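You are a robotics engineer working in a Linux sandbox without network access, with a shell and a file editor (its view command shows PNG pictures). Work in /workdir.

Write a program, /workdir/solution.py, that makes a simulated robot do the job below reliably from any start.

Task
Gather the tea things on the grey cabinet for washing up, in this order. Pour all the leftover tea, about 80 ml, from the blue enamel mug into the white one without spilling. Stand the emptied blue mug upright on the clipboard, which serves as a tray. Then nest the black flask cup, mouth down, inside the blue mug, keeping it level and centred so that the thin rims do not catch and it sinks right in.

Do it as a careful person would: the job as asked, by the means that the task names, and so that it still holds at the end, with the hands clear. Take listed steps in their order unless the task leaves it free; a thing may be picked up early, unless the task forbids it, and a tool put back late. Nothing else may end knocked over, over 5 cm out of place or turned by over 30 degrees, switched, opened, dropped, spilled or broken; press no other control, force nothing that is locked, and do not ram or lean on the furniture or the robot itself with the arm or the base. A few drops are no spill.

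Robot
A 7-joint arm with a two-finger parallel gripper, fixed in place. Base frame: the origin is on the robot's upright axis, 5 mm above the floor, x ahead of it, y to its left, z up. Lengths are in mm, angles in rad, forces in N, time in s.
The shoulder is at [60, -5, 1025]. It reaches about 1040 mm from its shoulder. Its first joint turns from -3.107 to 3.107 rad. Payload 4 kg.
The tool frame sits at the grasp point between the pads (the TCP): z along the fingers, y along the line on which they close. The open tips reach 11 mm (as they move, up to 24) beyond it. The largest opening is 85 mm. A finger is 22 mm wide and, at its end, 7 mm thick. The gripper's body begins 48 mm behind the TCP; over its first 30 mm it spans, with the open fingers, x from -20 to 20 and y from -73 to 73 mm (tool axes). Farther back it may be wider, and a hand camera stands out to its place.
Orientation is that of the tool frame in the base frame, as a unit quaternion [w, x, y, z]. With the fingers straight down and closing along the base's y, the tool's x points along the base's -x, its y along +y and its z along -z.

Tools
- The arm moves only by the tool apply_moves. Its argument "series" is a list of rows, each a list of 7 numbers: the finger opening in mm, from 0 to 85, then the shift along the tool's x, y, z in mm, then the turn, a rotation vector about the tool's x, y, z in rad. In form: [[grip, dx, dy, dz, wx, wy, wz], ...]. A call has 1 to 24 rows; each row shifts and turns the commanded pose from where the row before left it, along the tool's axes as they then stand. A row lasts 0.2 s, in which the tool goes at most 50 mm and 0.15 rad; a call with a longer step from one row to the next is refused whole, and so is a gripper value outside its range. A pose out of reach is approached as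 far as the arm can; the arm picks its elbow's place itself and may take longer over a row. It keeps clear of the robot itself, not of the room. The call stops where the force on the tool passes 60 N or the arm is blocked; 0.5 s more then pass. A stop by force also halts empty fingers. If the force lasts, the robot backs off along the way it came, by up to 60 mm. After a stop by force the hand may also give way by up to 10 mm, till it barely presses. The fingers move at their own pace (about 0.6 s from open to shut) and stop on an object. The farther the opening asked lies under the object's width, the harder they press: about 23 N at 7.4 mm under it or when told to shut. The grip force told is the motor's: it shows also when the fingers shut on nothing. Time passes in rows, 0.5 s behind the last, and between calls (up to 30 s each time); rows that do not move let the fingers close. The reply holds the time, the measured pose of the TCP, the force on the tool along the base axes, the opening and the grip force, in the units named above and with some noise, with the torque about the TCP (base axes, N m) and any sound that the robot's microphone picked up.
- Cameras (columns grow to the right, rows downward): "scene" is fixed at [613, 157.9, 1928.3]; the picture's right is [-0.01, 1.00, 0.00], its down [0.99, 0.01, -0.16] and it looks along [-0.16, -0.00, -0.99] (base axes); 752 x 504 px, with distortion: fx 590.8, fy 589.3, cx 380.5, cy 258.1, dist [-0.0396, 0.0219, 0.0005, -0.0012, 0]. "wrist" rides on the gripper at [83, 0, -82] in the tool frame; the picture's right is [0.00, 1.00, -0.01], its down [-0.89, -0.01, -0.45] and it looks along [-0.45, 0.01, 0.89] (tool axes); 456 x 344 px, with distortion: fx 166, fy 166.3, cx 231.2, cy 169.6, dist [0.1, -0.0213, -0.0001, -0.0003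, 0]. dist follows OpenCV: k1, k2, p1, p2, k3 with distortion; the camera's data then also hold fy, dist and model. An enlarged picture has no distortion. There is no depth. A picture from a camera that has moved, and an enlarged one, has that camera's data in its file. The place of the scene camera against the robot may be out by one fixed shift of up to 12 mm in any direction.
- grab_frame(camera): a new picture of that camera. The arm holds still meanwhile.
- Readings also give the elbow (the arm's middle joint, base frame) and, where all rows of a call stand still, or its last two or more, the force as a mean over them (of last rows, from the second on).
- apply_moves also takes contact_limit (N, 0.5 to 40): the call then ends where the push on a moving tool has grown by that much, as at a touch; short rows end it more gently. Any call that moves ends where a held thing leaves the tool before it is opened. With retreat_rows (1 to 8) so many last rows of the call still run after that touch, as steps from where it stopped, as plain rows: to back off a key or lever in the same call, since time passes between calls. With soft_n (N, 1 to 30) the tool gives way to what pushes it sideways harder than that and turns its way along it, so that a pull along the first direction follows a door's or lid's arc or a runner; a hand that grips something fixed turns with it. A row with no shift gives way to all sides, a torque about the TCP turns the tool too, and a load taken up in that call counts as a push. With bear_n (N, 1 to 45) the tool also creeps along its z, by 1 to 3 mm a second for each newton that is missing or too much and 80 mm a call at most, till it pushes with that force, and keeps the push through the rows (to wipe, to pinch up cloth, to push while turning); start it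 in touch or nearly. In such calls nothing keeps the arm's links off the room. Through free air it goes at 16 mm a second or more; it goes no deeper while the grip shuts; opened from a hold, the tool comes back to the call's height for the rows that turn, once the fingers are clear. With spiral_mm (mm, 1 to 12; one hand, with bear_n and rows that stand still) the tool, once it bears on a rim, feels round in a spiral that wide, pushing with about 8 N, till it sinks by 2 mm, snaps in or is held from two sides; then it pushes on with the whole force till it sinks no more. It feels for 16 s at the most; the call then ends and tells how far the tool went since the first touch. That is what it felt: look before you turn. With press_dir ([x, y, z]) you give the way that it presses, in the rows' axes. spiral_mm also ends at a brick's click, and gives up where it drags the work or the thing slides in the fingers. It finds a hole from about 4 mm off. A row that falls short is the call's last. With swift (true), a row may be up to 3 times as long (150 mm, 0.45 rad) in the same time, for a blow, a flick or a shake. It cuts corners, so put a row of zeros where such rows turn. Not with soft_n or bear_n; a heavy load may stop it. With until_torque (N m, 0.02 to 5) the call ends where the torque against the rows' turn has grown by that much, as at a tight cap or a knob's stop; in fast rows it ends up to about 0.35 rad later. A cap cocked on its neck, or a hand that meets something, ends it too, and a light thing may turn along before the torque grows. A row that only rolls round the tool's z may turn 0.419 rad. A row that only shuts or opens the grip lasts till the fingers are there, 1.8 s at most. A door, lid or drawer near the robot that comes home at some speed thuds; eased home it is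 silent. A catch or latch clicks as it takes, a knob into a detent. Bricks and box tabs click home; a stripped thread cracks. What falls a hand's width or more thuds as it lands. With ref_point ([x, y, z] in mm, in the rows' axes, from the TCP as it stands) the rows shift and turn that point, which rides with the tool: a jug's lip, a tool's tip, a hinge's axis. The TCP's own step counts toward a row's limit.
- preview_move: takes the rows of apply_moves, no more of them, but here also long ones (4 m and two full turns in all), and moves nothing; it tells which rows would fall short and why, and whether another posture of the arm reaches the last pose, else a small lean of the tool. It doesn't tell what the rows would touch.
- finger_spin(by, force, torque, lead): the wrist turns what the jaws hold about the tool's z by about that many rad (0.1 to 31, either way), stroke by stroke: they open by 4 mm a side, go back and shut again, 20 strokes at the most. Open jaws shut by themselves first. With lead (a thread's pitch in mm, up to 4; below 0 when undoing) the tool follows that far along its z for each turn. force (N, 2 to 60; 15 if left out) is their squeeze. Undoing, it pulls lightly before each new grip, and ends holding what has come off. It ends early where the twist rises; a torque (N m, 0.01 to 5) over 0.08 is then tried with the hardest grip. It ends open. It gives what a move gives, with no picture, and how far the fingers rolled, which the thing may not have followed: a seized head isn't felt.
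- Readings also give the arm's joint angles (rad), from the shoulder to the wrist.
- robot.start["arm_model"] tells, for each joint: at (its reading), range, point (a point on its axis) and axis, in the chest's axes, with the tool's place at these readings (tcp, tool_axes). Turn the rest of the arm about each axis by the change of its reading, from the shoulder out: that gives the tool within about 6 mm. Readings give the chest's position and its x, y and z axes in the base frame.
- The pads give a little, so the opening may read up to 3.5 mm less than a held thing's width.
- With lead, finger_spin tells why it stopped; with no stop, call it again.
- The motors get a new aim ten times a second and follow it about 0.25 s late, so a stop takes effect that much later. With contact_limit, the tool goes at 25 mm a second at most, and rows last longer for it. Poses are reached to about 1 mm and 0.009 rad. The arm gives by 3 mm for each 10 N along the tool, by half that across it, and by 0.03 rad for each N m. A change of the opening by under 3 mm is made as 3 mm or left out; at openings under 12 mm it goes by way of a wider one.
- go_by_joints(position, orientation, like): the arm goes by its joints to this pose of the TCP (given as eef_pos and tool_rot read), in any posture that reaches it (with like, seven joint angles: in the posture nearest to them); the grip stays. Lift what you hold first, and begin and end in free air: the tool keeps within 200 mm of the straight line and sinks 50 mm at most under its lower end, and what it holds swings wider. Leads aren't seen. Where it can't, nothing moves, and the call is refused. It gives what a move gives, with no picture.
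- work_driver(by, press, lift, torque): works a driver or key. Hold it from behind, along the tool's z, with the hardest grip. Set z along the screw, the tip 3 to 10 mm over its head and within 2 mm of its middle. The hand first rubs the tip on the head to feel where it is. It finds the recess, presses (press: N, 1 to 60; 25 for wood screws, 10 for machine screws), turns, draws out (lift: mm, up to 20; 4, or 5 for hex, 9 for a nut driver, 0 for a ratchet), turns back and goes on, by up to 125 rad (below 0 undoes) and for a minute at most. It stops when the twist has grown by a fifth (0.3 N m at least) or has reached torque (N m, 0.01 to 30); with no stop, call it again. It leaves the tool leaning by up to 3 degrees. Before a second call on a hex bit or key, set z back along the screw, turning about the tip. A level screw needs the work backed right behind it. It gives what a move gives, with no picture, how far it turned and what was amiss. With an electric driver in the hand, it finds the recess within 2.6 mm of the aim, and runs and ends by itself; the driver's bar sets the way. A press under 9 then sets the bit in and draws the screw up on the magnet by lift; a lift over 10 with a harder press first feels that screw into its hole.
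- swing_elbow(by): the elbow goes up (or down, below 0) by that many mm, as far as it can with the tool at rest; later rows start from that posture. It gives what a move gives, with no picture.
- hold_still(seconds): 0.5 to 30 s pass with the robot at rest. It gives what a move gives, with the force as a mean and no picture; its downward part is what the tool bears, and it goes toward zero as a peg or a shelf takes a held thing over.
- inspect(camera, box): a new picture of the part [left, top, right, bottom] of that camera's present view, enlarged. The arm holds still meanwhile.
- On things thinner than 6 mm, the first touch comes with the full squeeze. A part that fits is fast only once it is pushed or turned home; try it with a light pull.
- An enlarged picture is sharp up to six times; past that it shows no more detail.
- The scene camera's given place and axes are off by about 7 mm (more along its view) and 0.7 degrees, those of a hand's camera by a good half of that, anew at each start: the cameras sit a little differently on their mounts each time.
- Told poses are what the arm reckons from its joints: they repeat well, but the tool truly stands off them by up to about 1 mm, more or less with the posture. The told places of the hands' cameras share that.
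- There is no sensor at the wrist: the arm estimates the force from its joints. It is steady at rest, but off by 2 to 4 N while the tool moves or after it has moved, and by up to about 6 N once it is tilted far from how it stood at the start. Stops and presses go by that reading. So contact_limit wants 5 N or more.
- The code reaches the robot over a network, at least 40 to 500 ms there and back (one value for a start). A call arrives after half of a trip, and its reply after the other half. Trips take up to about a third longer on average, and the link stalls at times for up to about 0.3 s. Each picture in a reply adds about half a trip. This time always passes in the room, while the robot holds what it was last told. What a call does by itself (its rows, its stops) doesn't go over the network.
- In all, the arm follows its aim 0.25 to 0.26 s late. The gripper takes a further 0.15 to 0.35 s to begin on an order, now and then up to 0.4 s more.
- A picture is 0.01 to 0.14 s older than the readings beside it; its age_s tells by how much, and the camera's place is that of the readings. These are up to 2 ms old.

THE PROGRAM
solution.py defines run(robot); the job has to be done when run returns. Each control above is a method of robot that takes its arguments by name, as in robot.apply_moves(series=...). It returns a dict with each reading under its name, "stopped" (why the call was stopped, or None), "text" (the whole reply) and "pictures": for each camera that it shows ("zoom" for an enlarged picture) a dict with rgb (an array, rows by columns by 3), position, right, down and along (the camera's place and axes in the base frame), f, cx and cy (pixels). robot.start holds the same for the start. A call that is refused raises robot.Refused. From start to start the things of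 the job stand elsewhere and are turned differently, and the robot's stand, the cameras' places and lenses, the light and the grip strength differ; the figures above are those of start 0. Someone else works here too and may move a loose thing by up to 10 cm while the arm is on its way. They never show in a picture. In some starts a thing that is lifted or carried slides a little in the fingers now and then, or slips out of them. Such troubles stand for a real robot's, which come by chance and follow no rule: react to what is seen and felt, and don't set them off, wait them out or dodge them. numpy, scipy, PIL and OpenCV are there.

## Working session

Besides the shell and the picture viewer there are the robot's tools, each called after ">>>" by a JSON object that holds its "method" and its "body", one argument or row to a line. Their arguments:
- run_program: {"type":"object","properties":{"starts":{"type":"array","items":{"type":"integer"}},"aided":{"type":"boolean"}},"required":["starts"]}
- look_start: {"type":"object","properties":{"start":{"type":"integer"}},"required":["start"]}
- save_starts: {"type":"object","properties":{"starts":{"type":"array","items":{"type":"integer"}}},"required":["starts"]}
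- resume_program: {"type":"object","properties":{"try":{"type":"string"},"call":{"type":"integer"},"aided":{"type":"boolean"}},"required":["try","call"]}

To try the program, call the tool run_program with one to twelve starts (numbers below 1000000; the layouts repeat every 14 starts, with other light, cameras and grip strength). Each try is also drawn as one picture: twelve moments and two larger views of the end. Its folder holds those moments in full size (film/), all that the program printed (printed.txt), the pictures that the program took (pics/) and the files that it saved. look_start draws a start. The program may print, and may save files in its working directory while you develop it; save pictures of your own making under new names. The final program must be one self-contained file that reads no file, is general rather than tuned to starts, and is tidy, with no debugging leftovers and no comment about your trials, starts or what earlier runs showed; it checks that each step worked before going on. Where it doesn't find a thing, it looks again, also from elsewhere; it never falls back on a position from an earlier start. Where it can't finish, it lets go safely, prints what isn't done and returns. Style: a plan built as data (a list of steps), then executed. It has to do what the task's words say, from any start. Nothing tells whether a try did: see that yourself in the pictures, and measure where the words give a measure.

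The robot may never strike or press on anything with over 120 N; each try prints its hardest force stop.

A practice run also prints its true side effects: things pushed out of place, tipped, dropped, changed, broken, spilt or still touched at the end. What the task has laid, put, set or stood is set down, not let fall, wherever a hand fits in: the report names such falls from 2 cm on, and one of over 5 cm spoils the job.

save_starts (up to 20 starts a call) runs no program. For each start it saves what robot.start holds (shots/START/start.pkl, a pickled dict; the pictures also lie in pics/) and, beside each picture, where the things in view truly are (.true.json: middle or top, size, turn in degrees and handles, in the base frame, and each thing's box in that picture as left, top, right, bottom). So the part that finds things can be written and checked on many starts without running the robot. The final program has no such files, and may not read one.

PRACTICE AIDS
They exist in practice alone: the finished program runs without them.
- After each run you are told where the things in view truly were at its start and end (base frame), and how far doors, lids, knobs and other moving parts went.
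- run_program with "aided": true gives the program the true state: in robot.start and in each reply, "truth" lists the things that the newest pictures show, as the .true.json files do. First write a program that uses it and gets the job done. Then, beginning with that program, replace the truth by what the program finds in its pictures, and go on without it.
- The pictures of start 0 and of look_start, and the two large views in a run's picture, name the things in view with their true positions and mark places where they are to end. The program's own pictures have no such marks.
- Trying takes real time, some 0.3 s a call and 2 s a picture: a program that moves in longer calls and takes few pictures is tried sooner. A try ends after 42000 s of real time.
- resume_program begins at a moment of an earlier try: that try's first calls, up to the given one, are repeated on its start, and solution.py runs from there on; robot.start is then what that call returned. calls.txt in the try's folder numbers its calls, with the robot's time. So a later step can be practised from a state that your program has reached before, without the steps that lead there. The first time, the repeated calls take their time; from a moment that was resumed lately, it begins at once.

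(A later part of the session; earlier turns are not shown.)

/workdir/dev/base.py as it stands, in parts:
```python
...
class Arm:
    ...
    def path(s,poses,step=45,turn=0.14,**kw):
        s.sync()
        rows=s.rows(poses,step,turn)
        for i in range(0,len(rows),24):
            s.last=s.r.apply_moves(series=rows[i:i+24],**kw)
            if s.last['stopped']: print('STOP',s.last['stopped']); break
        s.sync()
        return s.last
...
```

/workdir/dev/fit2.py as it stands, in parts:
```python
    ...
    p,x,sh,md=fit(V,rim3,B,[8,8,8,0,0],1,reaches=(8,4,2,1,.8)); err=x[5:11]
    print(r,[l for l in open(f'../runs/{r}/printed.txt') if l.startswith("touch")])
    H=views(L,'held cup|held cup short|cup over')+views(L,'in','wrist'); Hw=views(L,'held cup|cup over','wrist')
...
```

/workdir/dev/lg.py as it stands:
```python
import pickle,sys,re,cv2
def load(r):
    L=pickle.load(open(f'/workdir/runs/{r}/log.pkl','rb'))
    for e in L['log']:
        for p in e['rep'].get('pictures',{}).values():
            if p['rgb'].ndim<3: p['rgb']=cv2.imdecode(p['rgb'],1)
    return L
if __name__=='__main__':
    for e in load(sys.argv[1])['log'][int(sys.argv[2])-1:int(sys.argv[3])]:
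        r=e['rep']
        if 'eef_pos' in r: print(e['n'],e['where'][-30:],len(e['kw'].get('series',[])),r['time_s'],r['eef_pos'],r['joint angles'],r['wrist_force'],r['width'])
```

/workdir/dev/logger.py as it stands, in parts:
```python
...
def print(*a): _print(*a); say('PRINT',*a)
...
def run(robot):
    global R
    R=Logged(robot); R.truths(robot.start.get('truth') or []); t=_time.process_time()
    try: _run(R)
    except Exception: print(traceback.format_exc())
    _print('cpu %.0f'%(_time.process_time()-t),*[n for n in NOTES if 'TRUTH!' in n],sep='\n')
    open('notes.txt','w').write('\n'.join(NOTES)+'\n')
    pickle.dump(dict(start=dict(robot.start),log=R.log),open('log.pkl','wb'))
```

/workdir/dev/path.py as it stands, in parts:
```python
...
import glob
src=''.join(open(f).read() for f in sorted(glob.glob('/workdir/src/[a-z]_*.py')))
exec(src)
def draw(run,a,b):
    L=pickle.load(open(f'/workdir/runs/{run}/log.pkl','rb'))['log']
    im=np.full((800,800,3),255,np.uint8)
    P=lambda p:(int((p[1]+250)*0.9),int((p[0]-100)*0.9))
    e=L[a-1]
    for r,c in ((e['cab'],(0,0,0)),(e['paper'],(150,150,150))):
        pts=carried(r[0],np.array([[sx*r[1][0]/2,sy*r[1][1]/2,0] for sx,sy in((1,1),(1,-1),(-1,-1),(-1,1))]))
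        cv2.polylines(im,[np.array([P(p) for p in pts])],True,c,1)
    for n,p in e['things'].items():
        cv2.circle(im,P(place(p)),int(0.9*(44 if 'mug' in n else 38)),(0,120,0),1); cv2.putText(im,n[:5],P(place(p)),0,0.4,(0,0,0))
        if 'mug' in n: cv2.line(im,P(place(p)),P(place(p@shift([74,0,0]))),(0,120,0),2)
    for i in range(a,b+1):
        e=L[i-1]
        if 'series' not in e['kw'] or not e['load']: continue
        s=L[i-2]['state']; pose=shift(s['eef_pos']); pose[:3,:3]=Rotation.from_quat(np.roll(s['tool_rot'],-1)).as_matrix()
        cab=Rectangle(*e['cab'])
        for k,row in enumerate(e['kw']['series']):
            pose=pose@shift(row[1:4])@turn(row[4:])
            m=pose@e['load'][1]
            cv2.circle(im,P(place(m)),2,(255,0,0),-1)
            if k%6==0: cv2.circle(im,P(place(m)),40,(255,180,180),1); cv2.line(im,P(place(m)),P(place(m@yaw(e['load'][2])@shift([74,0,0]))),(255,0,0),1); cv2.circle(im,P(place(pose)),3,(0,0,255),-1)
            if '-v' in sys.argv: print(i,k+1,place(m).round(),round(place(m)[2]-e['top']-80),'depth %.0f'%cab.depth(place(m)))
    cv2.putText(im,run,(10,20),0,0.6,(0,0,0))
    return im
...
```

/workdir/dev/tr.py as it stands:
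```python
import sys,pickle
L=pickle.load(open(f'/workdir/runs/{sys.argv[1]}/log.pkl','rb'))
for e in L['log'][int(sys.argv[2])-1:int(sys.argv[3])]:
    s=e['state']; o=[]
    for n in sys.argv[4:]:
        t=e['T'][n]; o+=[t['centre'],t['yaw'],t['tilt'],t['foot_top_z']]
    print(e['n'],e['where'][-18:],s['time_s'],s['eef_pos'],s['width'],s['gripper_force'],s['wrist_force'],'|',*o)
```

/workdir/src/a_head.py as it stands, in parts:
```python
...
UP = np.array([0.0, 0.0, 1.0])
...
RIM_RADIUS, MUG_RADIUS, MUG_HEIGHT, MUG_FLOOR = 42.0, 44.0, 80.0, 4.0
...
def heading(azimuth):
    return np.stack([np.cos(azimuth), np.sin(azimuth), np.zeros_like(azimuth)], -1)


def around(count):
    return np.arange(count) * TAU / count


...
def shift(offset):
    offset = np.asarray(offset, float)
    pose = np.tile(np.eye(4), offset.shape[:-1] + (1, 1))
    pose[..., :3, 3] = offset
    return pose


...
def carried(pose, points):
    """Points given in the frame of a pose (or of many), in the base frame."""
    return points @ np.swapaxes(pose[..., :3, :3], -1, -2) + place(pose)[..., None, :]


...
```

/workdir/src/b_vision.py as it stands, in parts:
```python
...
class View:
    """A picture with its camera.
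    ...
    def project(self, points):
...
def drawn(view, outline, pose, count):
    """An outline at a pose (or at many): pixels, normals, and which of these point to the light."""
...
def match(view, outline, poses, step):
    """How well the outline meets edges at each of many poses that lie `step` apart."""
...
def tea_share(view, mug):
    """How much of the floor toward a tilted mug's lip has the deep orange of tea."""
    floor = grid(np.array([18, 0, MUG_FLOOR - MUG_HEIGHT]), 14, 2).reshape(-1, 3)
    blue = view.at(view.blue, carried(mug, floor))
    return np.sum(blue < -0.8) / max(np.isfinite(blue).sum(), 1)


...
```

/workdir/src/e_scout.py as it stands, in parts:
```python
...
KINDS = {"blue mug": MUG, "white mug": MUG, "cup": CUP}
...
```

View /workdir/tmp/a.png

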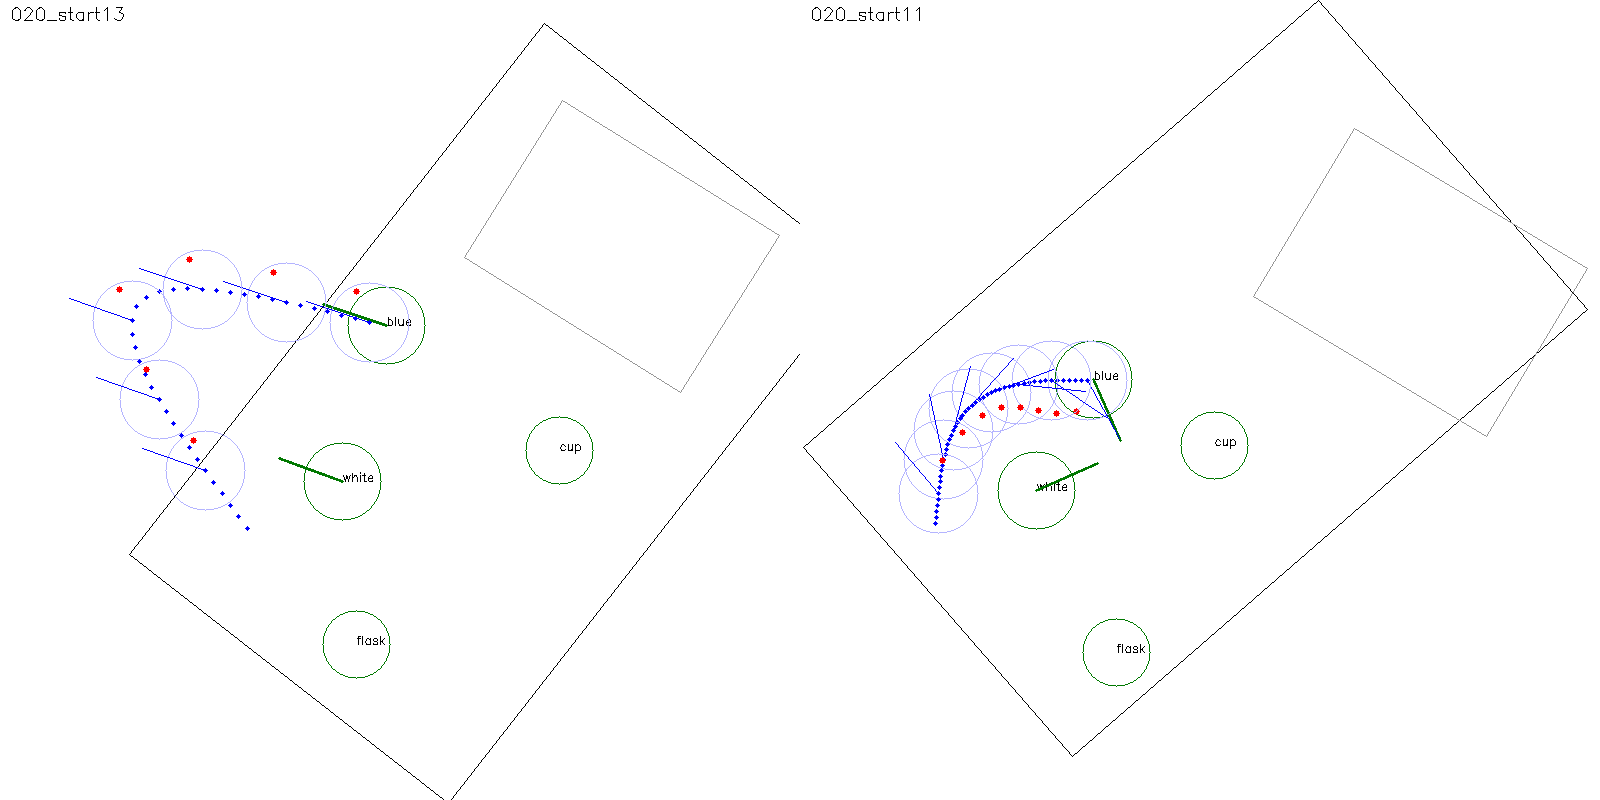

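```bash
cd /workdir/dev && python3 tr.py 020_start13 45 52 'blue mug'; python3 - <<'EOF'
import sys; sys.path.insert(0,'/workdir/dev')
import lg,cv2,numpy as np
L=lg.load('020_start13')['log']
rows=[]
for n in (47,49,50):
    p=L[n-1]['rep']['pictures']; print(n,p.keys())
    rows.append(np.vstack([cv2.resize(p[c]['rgb'],(600,430)) for c in ('wrist','scene')]))
cv2.imwrite('/workdir/tmp/a.png',np.hstack(rows)[...,::-1])
print(L[49]['rep']['text'])
EOF
```

```text
45 nd/spot/sight/zoom 71.9 [428.2, 162.0, 962.0] 36.5 0.1 [0.0, -1.3, 0.2] | [456.0, 166.0, 944.0] -107.0 0 [904.0, 984.0]
46 pick_up/fingers 74.2 [428.5, 162.6, 963.2] 9.6 39.9 [0.7, 0.0, 3.2] | [455.0, 163.0, 944.0] -111.0 1 [903.0, 985.0]
47 ick_up/rise/follow 76.0 [428.1, 161.9, 990.4] 9.6 40.2 [0.6, -0.7, -2.6] | [454.0, 163.0, 971.0] -111.0 2 [930.0, 1012.0]
48 ad/watch_load/zoom 76.0 [428.1, 161.9, 990.4] 9.6 40.2 [0.6, -0.7, -2.6] | [454.0, 163.0, 971.0] -112.0 2 [930.0, 1012.0]
49 pour/go/follow 83.4 [407.6, -111.4, 989.3] 6.7 40.1 [0.4, -1.4, -2.1] | [425.0, -98.0, 936.0] -107.0 15 [886.0, 987.0]
50 pour/go/follow 87.8 [653.2, 11.8, 991.2] 0.0 31.6 [0.5, 0.7, -2.0] | [541.0, -71.0, 855.0] -101.0 23 [792.0, 918.0]
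51 ver/let_go/fingers 89.1 [653.3, 11.7, 991.5] 36.0 0.1 [0.8, 0.6, -1.6] | [461.0, -252.0, 59.0] -33.0 74 [-12.0, 130.0]
52 let_go/rise/follow 90.3 [653.5, 12.2, 1032.5] 36.0 0.0 [0.4, -3.1, 0.5] | [518.0, -247.0, 38.0] -30.0 88 [-30.0, 107.0]
47 dict_keys([])Traceback (most recent call last):
  File "<stdin>", line 7, in <module>
KeyError: 'wrist'
```

View /workdir/tmp/a.png

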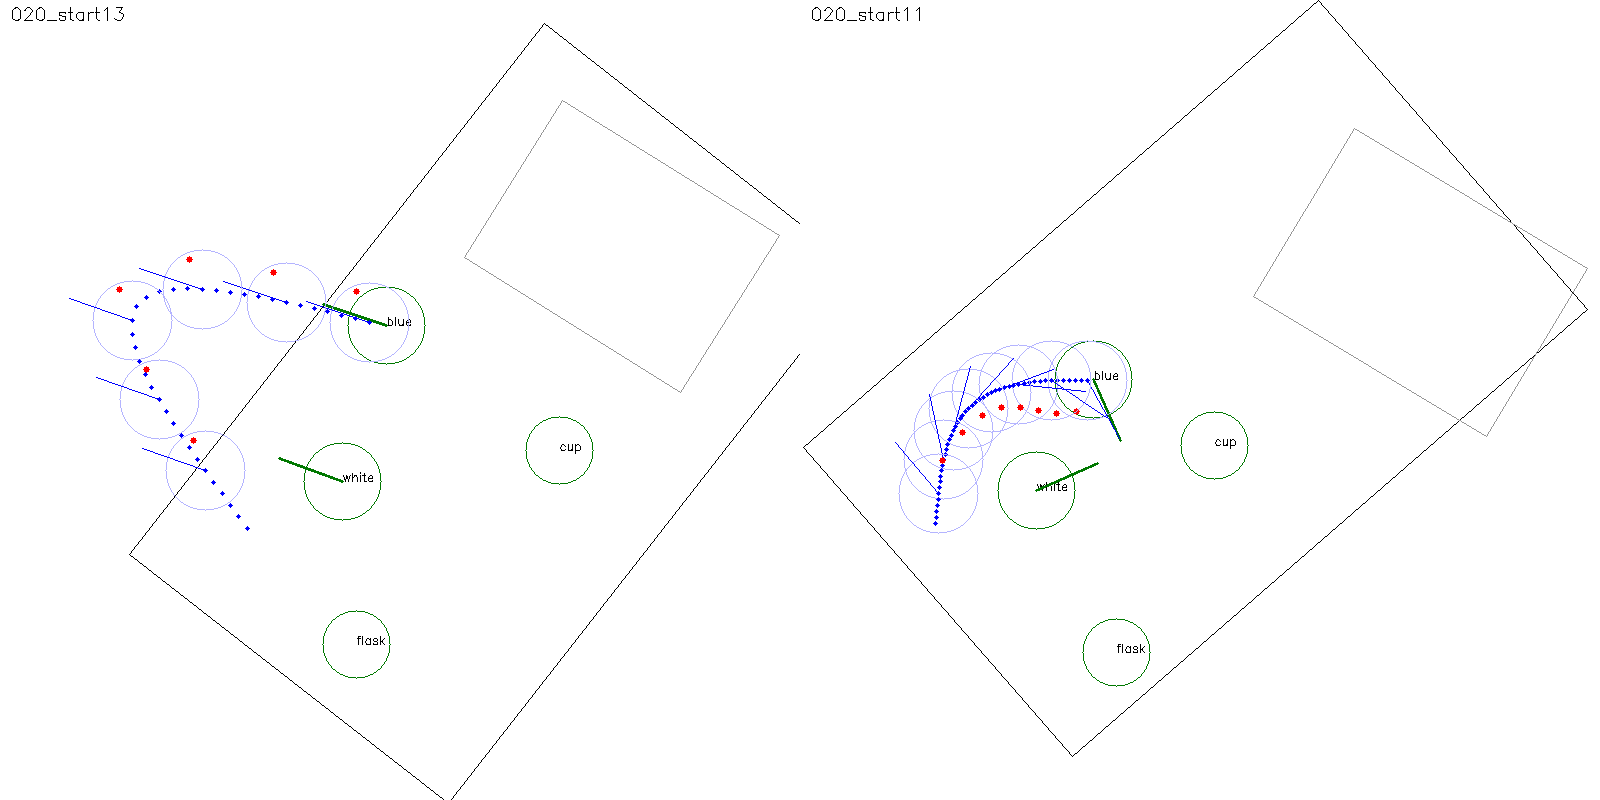

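```bash
cd /workdir/dev && ls; ls ../runs | tr '\n' ' '; cat > cab.py <<'EOF'
import sys,pickle,glob,re,os
sys.path.insert(0,'/workdir/dev')
exec(''.join(open(f).read() for f in sorted(glob.glob('/workdir/src/[a-z]_*.py'))))
import lg
out=[]
for r in sorted(os.listdir('/workdir/runs')):
    if not re.match(sys.argv[1],r) or not os.path.exists(f'/workdir/runs/{r}/log.pkl'): continue
    L=lg.load(r)['log']
    e0=next(e for e in L if 'survey' in e['where'] and 'scene' in e['rep']['pictures'])
    e=L[-1]
    v=View(e0['rep']['pictures']['scene'],e['errors']['scene'])
    im=v.rgb.astype(np.uint8).copy()
    for q,c in ((e['cab'],(255,0,0)),(e['paper'],(0,255,0))):
        pts=carried(q[0],np.array([[sx*q[1][0]/2,sy*q[1][1]/2,0] for sx,sy in((1,1),(1,-1),(-1,-1),(-1,1))]))
        cv2.polylines(im,[v.project(pts).astype(np.int32)],True,c,2)
    cv2.putText(im,r,(10,30),0,1,(255,255,0),2)
    out.append(cv2.resize(im,(480,322)))
while len(out)%4: out.append(out[0]*0)
cv2.imwrite('/workdir/tmp/a.png',np.vstack([np.hstack(out[i:i+4]) for i in range(0,len(out),4)])[...,::-1])
EOF
python3 cab.py '020|015'
```

```text
aided.py
base.py
big.py
c1.py
c1m.py
c2.py
c3.py
c4.py
e1.py
e2.py
e3.py
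ed.py
fit0.py
fit1.py
fit2.py
fit3.py
fit4.py
id1.py
id2.py
id3.py
id4.py
k.py
k2.py
k3.py
lg.py
logger.py
mk.sh
mkprobe.py
p1.py
p2.py
p2a.py
path.py
probe.py
probe_head.py
prof.py
s1.py
sheet.py
t1.py
t2.py
t3.py
t4.py
t5.py
tr.py
v.py
v1.py
v2.py
v3.py
v4.py
v5.py
v6.py
w.py
002_start0 003_start0 004_start7 007_start1 007_start10 007_start2 007_start3 008_start1 009_start1 010_start0 011_start0 011_start1 011_start2 011_start3 011_start4 011_start5 012_start5 013_start5 014_start10 014_start11 014_start12 014_start13 014_start3 014_start4 014_start6 014_start7 014_start8 014_start9 015_start14 015_start15 015_start16 015_start17 015_start18 015_start19 015_start20 015_start21 015_start23 015_start5 015_start8 015_start9 016_start5 017_start5 018_start5 019_start5 020_start1 020_start11 020_start13 020_start2 020_start3 020_start5 
```

View /workdir/tmp/a.png

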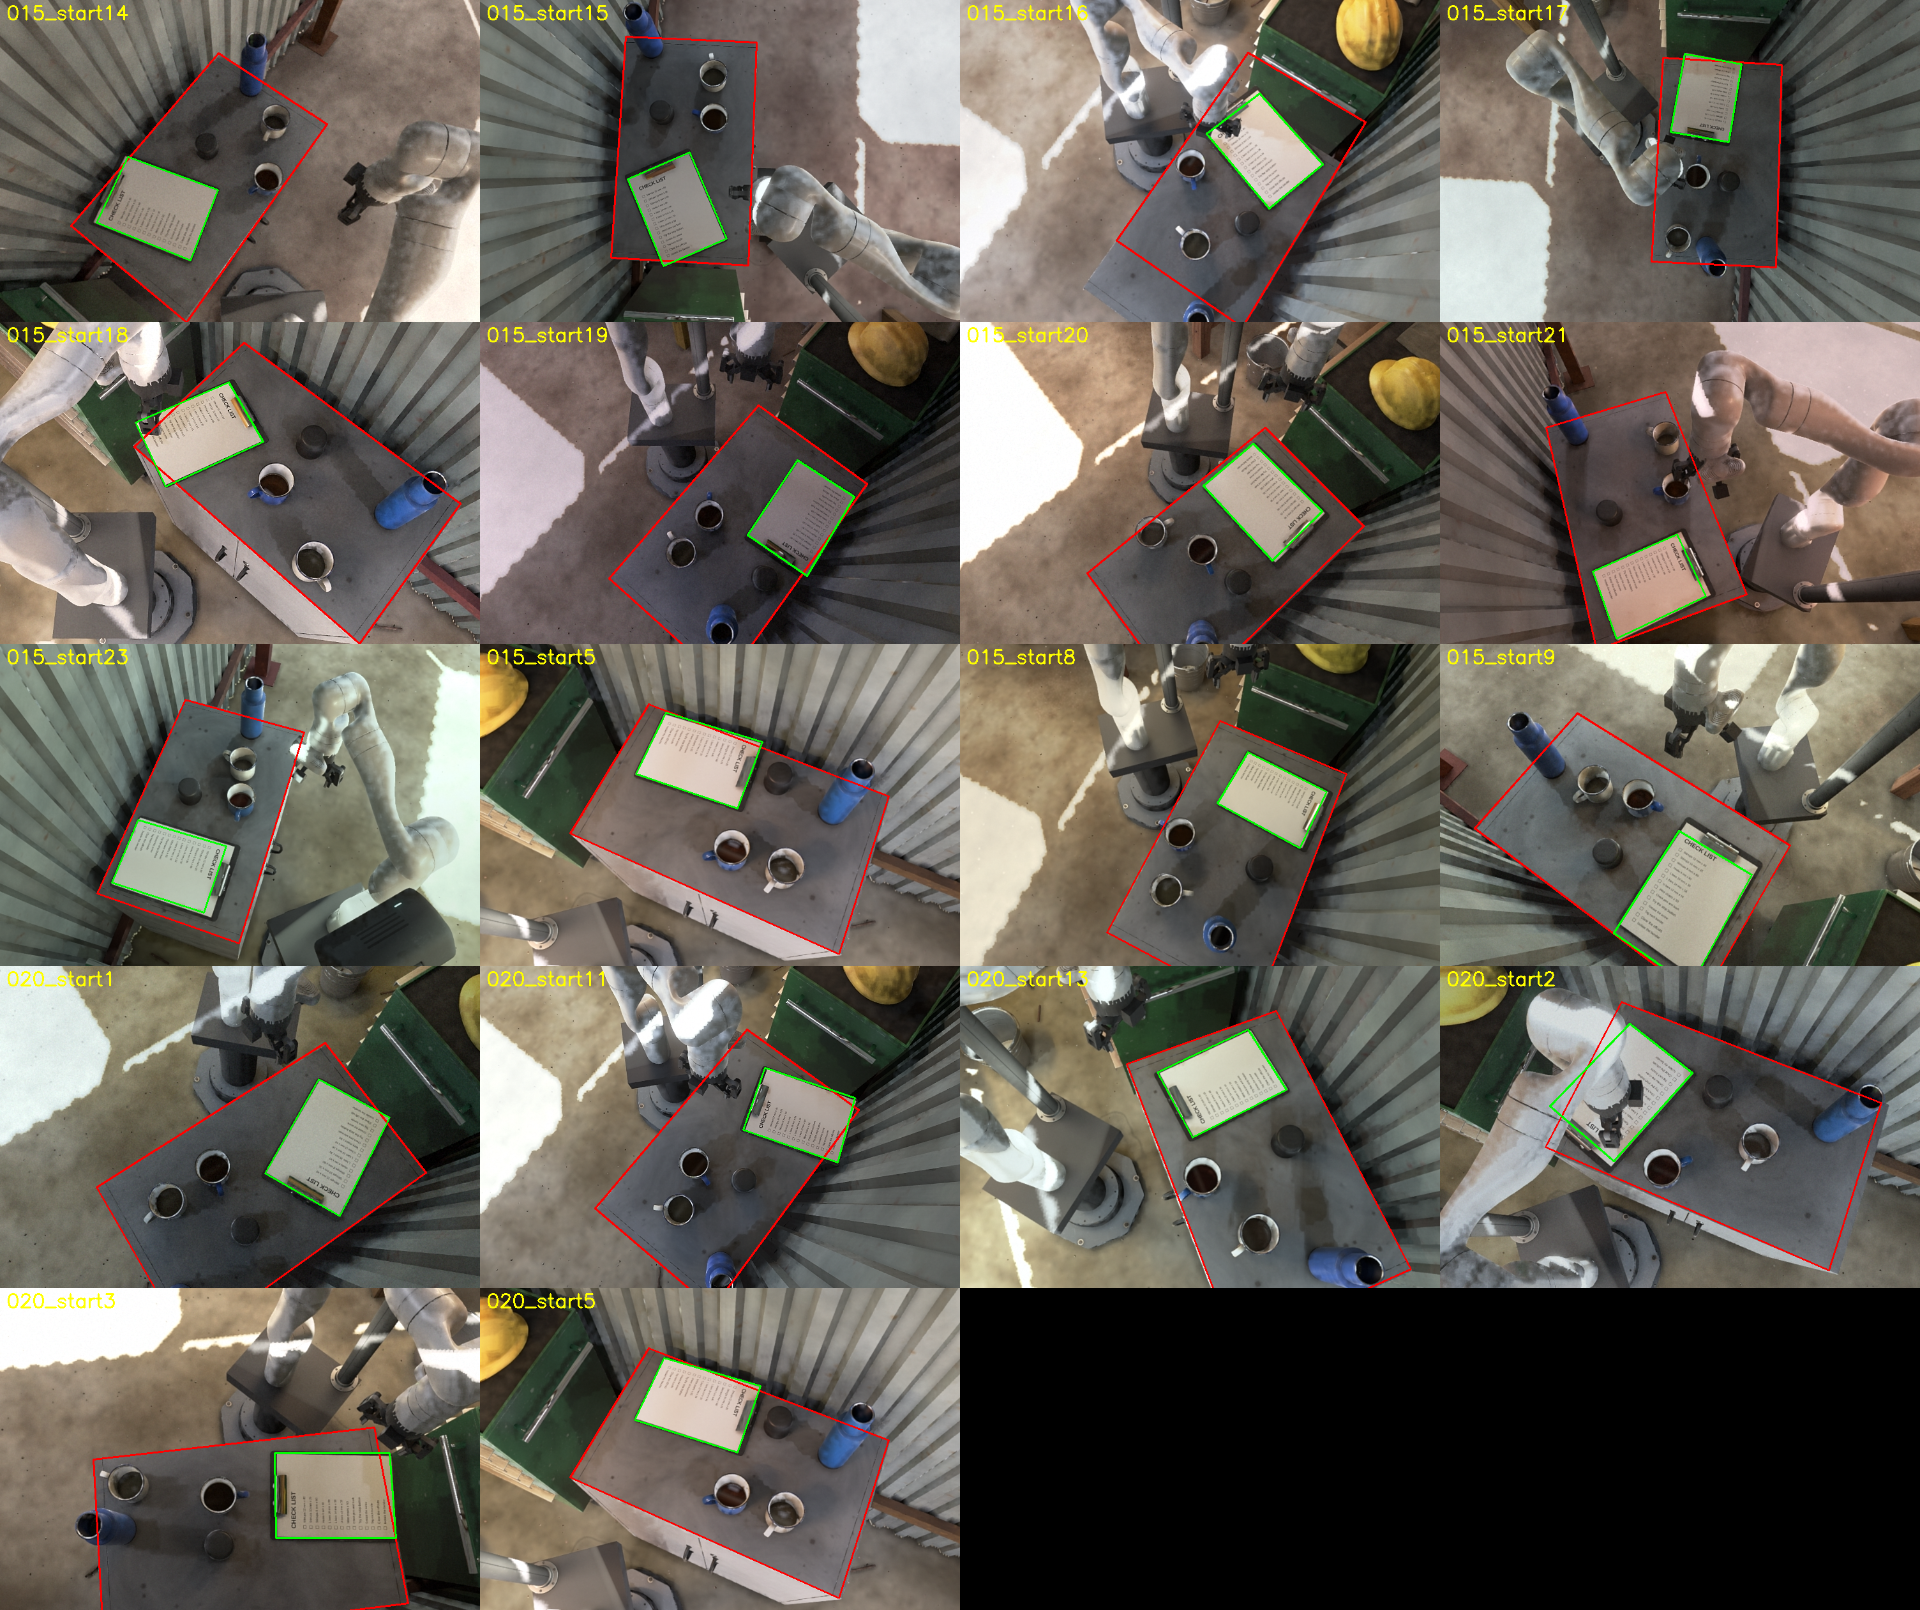

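```bash
cd /workdir/dev && grep -H ' tea ' ../runs/020_*/notes.txt | cut -c1-100; cat big.py; grep -H ' load ' ../runs/020_*/notes.txt | sed 's/..\/runs\///;s/notes.txt//' | cut -c1-150
```

```text
../runs/020_start1/notes.txt:[54 92s] tea 0.00
../runs/020_start1/notes.txt:[67 135s] tea 0.00
../runs/020_start1/notes.txt:[118 222s] PRINT The tea is poured, and the cup is nested in the blue m
../runs/020_start11/notes.txt:[64 92s] tea 0.00
../runs/020_start11/notes.txt:[77 124s] tea 0.00
../runs/020_start11/notes.txt:[139 222s] PRINT The tea is poured, and the cup is nested in the blue 
../runs/020_start13/notes.txt:[50 88s] PRINT Could not pour the tea into the white mug: the arm stop
../runs/020_start13/notes.txt:[76 106s] PRINT Could not pour the tea into the white mug: the hand ca
../runs/020_start13/notes.txt:[97 123s] PRINT Could not pour the tea into the white mug: the hand ca
../runs/020_start13/notes.txt:[118 142s] PRINT Could not pour the tea into the white mug: the hand c
../runs/020_start13/notes.txt:[141 162s] PRINT Could not pour the tea into the white mug: the hand c
../runs/020_start13/notes.txt:[163 180s] PRINT Could not pour the tea into the white mug: the hand c
../runs/020_start13/notes.txt:[172 192s] PRINT Not done: pour the tea into the white mug; stand the 
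../runs/020_start2/notes.txt:[54 89s] tea 0.03
../runs/020_start2/notes.txt:[68 128s] tea 0.00
../runs/020_start2/notes.txt:[123 214s] PRINT The tea is poured, and the cup is nested in the blue m
../runs/020_start3/notes.txt:[54 86s] tea 0.21
../runs/020_start3/notes.txt:[67 117s] tea 0.00
../runs/020_start3/notes.txt:[122 190s] PRINT The tea is poured, and the cup is nested in the blue m
../runs/020_start5/notes.txt:[59 79s] PRINT Could not pour the tea into the white mug: the hand came
../runs/020_start5/notes.txt:[96 147s] tea 0.00
../runs/020_start5/notes.txt:[109 183s] tea 0.00
../runs/020_start5/notes.txt:[168 258s] PRINT The tea is poured, and the cup is nested in the blue m
import sys,re
from lg import load
from PIL import Image,ImageDraw
ims=[]
for run in sys.argv[2:]:
    for e in load(run)['log']:
        for c,p in e['rep'].get('pictures',{}).items():
            k=f"{run} {e['n']} {e['tag']} {c}"
            if re.search(sys.argv[1],k+' '+e['where']):
                im=Image.fromarray(p['rgb']); im.thumbnail((456,347)); ImageDraw.Draw(im).text((3,3),k,fill=(255,255,0)); ims.append(im)
W=Image.new('RGB',(456*4,347*((len(ims)+3)//4)))
for i,im in enumerate(ims): W.paste(im,(i%4*456,i//4*347))
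W.save('/workdir/tmp/a.png')
020_start1/:[47 77s] load 0.86/16  [  8.4  36.4 -20.4] lean 29.0 roll 1.6 slide -1.9 tilt 1.9 true 2 w 9.5 34.9 q3 -0.297
020_start1/:[50 87s] load 0.85/1  [  8.5  36.4 -20.5] lean 29.2 roll 1.9 slide -2.3 tilt 0.4 true 1 w 9.5 34.9 q3 -0.187
020_start1/:[53 92s] load 0.82/1  [  8.4  36.4 -20.4] lean 29.1 roll 1.7 slide -2.0 tilt 45.2 true 45 w 9.5 34.7 q3 0.122
020_start1/:[57 102s] load 0.75/16  [  7.5  38.5 -16.7] lean 31.6 roll -0.1 slide 2.9 tilt 72.5 true 70 w 9.5 35.1 q3 0.29
020_start1/:[59 111s] load 0.70/16  [  7.5  38.5 -16.7] lean 31.9 roll 0.1 slide 2.8 tilt 85.3 true 82 w 9.5 35.3 q3 0.408
020_start1/:[61 118s] load 0.76/16  [  7.5  38.6 -16.8] lean 31.7 roll 0.3 slide 2.6 tilt 99.7 true 97 w 9.5 35.2 q3 0.496
020_start1/:[63 124s] load 0.51/16 NO [  7.5  38.6 -16.8] lean 31.7 roll 0.3 slide 2.6 tilt 115.1 true 112 w 9.5 34.9 q3 0.585
020_start1/:[66 135s] load 0.74/16  [  7.4  38.5 -16.7] lean 31.8 roll 0.0 slide 2.9 tilt 45.3 true 42 w 9.5 34.6 q3 0.12
020_start1/:[79 159s] load 0.80/1  [  7.3  38.5 -16.6] lean 31.6 roll -0.1 slide 3.1 tilt 0.4 true 4 w 9.5 35.0 q3 -0.253
020_start1/:[101 192s] load 0.97/16  [ 3.  -0.2 -8.3] lean 14.1 roll 0.2 slide -1.0 tilt 0.2 true 0 w 72.6 34.4 q3 0.244
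020_start1/:[105 200s] load 0.99/1  [ 2.9 -0.3 -8.4] lean 13.8 roll 0.0 slide -1.1 tilt 0.2 true 0 w 72.6 34.9 q3 -0.023
020_start1/:[107 203s] load 0.96/1  [ 3.  -0.3 -8.6] lean 13.5 roll 0.1 slide -1.2 tilt 0.5 true 0 w 72.6 34.7 q3 -0.047
020_start11/:[53 70s] load 0.91/16  [  9.1  36.9 -18.3] lean 30.5 roll 1.3 slide -0.2 tilt 1.4 true 1 w 10.7 33.8 q3 0.412
020_start11/:[57 85s] load 0.89/1  [  8.9  36.9 -18.6] lean 29.9 roll 1.6 slide -0.6 tilt 0.6 true 1 w 10.7 33.8 q3 -0.312
020_start11/:[60 88s] load 0.91/1  [  8.9  36.9 -18.6] lean 29.8 roll 1.6 slide -0.6 tilt 0.4 true 1 w 10.7 33.6 q3 -0.321
020_start11/:[63 92s] load 0.83/1  [  9.1  36.9 -18.7] lean 30.4 roll 1.7 slide -0.8 tilt 45.6 true 44 w 10.4 34.1 q3 -0.096
020_start11/:[67 101s] load 0.82/1  [  9.2  37.  -18.6] lean 30.5 roll 2.0 slide -0.9 tilt 70.3 true 69 w 10.4 33.9 q3 0.049
020_start11/:[69 105s] load 0.85/1  [  9.1  36.9 -18.6] lean 30.2 roll 1.7 slide -0.8 tilt 84.7 true 84 w 10.4 34.0 q3 0.133
020_start11/:[71 110s] load 0.77/16  [  9.   37.  -18.4] lean 30.5 roll 1.6 slide -0.5 tilt 100.3 true 99 w 10.4 33.9 q3 0.239
020_start11/:[73 115s] load 0.54/16 NO [  9.   37.  -18.4] lean 30.5 roll 1.6 slide -0.5 tilt 115.1 true 114 w 10.4 33.9 q3 0.316
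020_start11/:[76 124s] load 0.87/1  [  9.   37.  -18.6] lean 30.2 roll 1.9 slide -0.8 tilt 44.7 true 44 w 10.4 33.9 q3 -0.086
020_start11/:[90 144s] load 0.86/1  [  9.   37.2 -18.6] lean 30.2 roll 2.1 slide -0.9 tilt 0.2 true 1 w 10.4 33.4 q3 -0.251
020_start11/:[112 168s] load 0.92/16  [ -1.    0.4 -10.4] lean 0.1 roll 0.1 slide -0.4 tilt 0.4 true 0 w 73.1 33.1 q3 -0.007
020_start11/:[116 173s] load 0.87/16  [-2.3  0.7 -9.7] lean 1.6 roll 0.3 slide 0.2 tilt 1.6 true 0 w 73.1 33.9 q3 -0.073
020_start11/:[118 178s] load 0.93/1  [ -2.7   0.7 -10.2] lean 2.6 roll 0.4 slide -0.3 tilt 1.1 true 1 w 73.1 33.2 q3 -0.087
020_start11/:[126 195s] load 0.91/16  [ -0.7   0.1 -10.7] lean 0.4 roll -0.3 slide -0.7 tilt 2.4 true 2 w 73.1 33.0 q3 -0.023
020_start11/:[128 200s] load 0.90/16  [ -2.1   0.1 -10.4] lean 2.1 roll -0.2 slide -0.5 tilt 1.8 true 0 w 73.1 33.9 q3 -0.051
020_start13/:[48 76s] load 0.82/16  [  8.3  36.4 -20.1] lean 28.4 roll 1.2 slide -1.4 tilt 1.8 true 2 w 9.6 40.2 q3 -0.445
020_start2/:[48 76s] load 0.86/16  [  8.1  36.2 -18.8] lean 29.6 roll 1.2 slide -0.1 tilt 1.5 true 1 w 10.8 20.6 q3 0.119
020_start2/:[50 84s] load 0.80/1  [  8.1  36.1 -18.7] lean 29.8 roll 1.1 slide 0.1 tilt 0.6 true 1 w 10.8 21.2 q3 0.129
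020_start2/:[53 89s] load 0.84/1  [  8.2  36.2 -18.8] lean 29.9 roll 1.4 slide -0.3 tilt 44.9 true 44 w 10.8 20.5 q3 0.391
020_start2/:[57 98s] load 0.82/16  [  5.5  38.4 -15.4] lean 27.0 roll -2.4 slide 6.4 tilt 67.2 true 66 w 9.2 21.0 q3 0.602
020_start2/:[60 108s] load 0.79/16  [  5.6  38.8 -15.4] lean 27.6 roll -1.7 slide 5.9 tilt 85.5 true 83 w 9.2 20.6 q3 0.766
020_start2/:[62 115s] load 0.79/1  [  5.7  39.  -15.3] lean 28.2 roll -0.8 slide 5.3 tilt 101.0 true 98 w 9.2 20.7 q3 0.862
020_start2/:[64 118s] load 0.49/16 NO [  5.7  39.  -15.3] lean 28.2 roll -0.8 slide 5.3 tilt 115.0 true 112 w 9.2 20.8 q3 0.941
020_start2/:[67 128s] load 0.85/1  [  5.7  39.  -15.4] lean 28.5 roll -1.0 slide 5.4 tilt 45.1 true 42 w 9.2 21.2 q3 0.414
020_start2/:[79 146s] load 0.77/16  [  4.3  40.2 -15.7] lean 20.7 roll -0.1 slide 4.9 tilt 7.9 true 10 w 7.6 20.6 q3 -0.178
020_start2/:[105 181s] load 0.93/1  [ -0.4   0.1 -10.3] lean 0.8 roll 0.1 slide -0.3 tilt 0.6 true 0 w 73.6 20.8 q3 0.227
020_start2/:[109 185s] load 0.97/1  [ -0.8   0.  -10.6] lean 0.4 roll 0.1 slide -0.6 tilt 1.4 true 1 w 73.6 21.3 q3 0.134
020_start2/:[111 189s] load 0.93/16  [ -2.    0.1 -10.6] lean 2.0 roll 0.3 slide -0.6 tilt 1.7 true 1 w 73.6 20.6 q3 0.087
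020_start3/:[48 76s] load 0.83/16  [  8.8 -36.7 -20. ] lean 29.4 roll -1.8 slide -1.9 tilt 2.2 true 2 w 9.9 30.9 q3 0.466
020_start3/:[50 81s] load 0.82/1  [  8.8 -36.8 -20. ] lean 29.5 roll -2.0 slide -2.0 tilt 0.2 true 1 w 9.9 30.7 q3 0.485
020_start3/:[53 86s] load 0.80/1  [  8.6 -36.8 -20.1] lean 29.2 roll -1.7 slide -1.8 tilt 45.0 true 44 w 9.9 31.0 q3 0.279
020_start3/:[57 95s] load 0.81/1  [  8.3 -36.7 -19.7] lean 28.8 roll -1.1 slide -1.0 tilt 69.4 true 69 w 9.9 31.0 q3 0.171
020_start3/:[59 100s] load 0.85/1  [  8.5 -36.8 -20. ] lean 29.0 roll -1.6 slide -1.6 tilt 85.1 true 85 w 9.9 30.9 q3 0.099
020_start3/:[61 105s] load 0.82/1  [  8.3 -37.  -19.7] lean 29.2 roll -1.5 slide -1.3 tilt 100.2 true 100 w 9.9 30.6 q3 0.026
020_start3/:[63 107s] load 0.48/16 NO [  8.3 -37.  -19.7] lean 29.2 roll -1.5 slide -1.3 tilt 114.9 true 115 w 9.9 30.8 q3 -0.283
020_start3/:[66 117s] load 0.82/1  [  8.2 -37.  -19.7] lean 29.1 roll -1.5 slide -1.2 tilt 44.8 true 44 w 9.9 30.9 q3 0.026
020_start3/:[81 131s] load 0.86/1  [  8.3 -37.  -19.8] lean 28.8 roll -1.7 slide -1.4 tilt 0.2 true 0 w 9.9 31.1 q3 -0.044
020_start3/:[104 158s] load 0.91/16  [-5.2  0.2 -9.8] lean 4.1 roll 0.4 slide -0.2 tilt 4.1 true 0 w 72.3 30.8 q3 -0.199
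020_start3/:[108 165s] load 0.97/16  [ -1.6  -0.1 -10.5] lean 1.1 roll 0.3 slide -0.5 tilt 2.7 true 4 w 72.3 30.8 q3 -0.613
020_start3/:[110 170s] load 0.97/1  [ -1.4   0.1 -10.7] lean 1.2 roll 0.4 slide -0.7 tilt 0.2 true 1 w 72.3 30.8 q3 -0.627
020_start5/:[48 75s] load 0.81/16  [  7.9  37.  -17.8] lean 28.9 roll 3.3 slide -0.5 tilt 3.6 true 3 w 10.0 23.0 q3 0.152
020_start5/:[50 79s] load 0.78/16  [  8.3  37.  -18.3] lean 29.0 roll 3.8 slide -1.5 tilt 0.6 true 1 w 10.0 22.4 q3 0.178
020_start5/:[90 135s] load 0.82/16  [  8.4  36.6 -19.8] lean 28.7 roll 3.4 slide -2.5 tilt 3.7 true 3 w 10.0 23.4 q3 0.48
020_start5/:[92 139s] load 0.82/16  [  8.9  37.2 -19.1] lean 26.3 roll 3.2 slide -2.0 tilt 2.4 true 3 w 8.8 23.6 q3 0.476
020_start5/:[95 147s] load 0.81/16  [  8.   37.5 -18.2] lean 23.9 roll 2.3 slide -0.4 tilt 42.6 true 42 w 8.4 22.9 q3 0.188
020_start5/:[99 159s] load 0.82/1  [  7.9  37.4 -18.1] lean 23.8 roll 1.9 slide 0.0 tilt 70.1 true 70 w 8.4 23.0 q3 0.014
020_start5/:[101 163s] load 0.79/1  [  7.9  37.4 -18.1] lean 24.0 roll 2.0 slide -0.0 tilt 85.1 true 85 w 8.4 22.8 q3 -0.077
020_start5/:[103 168s] load 0.73/16  [  7.6  37.4 -18. ] lean 23.6 roll 1.6 slide 0.4 tilt 99.6 true 100 w 8.4 22.6 q3 -0.164
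020_start5/:[105 173s] load 0.36/16 NO [  7.6  37.4 -18. ] lean 23.6 roll 1.6 slide 0.4 tilt 114.9 true 115 w 8.4 23.2 q3 -0.253
020_start5/:[108 183s] load 0.73/16  [  6.5  38.2 -20.1] lean 16.2 roll 2.3 slide -1.6 tilt 37.7 true 37 w 7.2 22.3 q3 0.155
020_start5/:[123 200s] load 0.78/16  [  6.2  38.3 -19.8] lean 16.0 roll 2.1 slide -1.1 tilt 0.5 true 1 w 7.2 22.7 q3 0.108
020_start5/:[150 228s] load 0.92/16  [ 2.7  0.1 -9. ] lean 13.3 roll -0.0 slide -1.6 tilt 1.0 true 0 w 73.6 23.4 q3 -0.012
020_start5/:[154 236s] load 0.95/1  [ 3.3 -0.  -9.1] lean 14.2 roll -0.1 slide -1.8 tilt 0.9 true 1 w 73.6 23.0 q3 -0.147
020_start5/:[156 239s] load 0.88/1  [ 2.9 -0.  -9.3] lean 13.3 roll -0.1 slide -1.9 tilt 1.1 true 0 w 73.6 23.0 q3 -0.133
```

```bash
cd /workdir/dev && cat > ld.py <<'EOF'
# python3 ld.py REGEX RUN... : held-load pictures with the fitted outline
import sys,re,glob
from lg import load
exec(''.join(open(f).read() for f in sorted(glob.glob('/workdir/src/[a-z]_*.py'))))
ims=[]
for r in sys.argv[2:]:
    L=load(r)['log']
    for e,nx in zip(L,L[1:]):
        k=f"{r} {e['n']} {e['where']}"
        if 'watch_load' in k and re.search(sys.argv[1],k):
            v=View(e['rep']['pictures']['zoom'],e['errors']['wrist']); s=e['state']
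            pose=shift(s['eef_pos']); pose[:3,:3]=Rotation.from_quat(np.roll(s['tool_rot'],-1)).as_matrix()
            im=v.rgb.astype(np.uint8).copy()
            if nx['load']:
                m=pose@nx['load'][1]
                for p in drawn(v,KINDS[nx['load'][0]].outline,m,48)[0]: cv2.circle(im,tuple(np.round(p).astype(int).tolist()),1,(255,0,0),-1)
                for p in v.project(carried(m,36*heading(around(24))+UP*(MUG_FLOOR-MUG_HEIGHT))): cv2.circle(im,tuple(np.round(p).astype(int).tolist()),1,(0,255,0),-1)
                k=f"{r} {e['n']} tea {tea_share(v,m):.2f}"
            cv2.putText(im,k[:40],(3,14),0,0.5,(255,255,0)); ims.append(cv2.resize(im,(456,344)))
while len(ims)%4: ims.append(ims[0]*0)
cv2.imwrite('/workdir/tmp/a.png',np.vstack([np.hstack(ims[i:i+4]) for i in range(0,len(ims),4)])[...,::-1])
EOF
python3 ld.py 'tea_left|pick_up.*|start1 (57|63) ' 020_start1 020_start11 020_start2 020_start5
```

```text
(no output)
```

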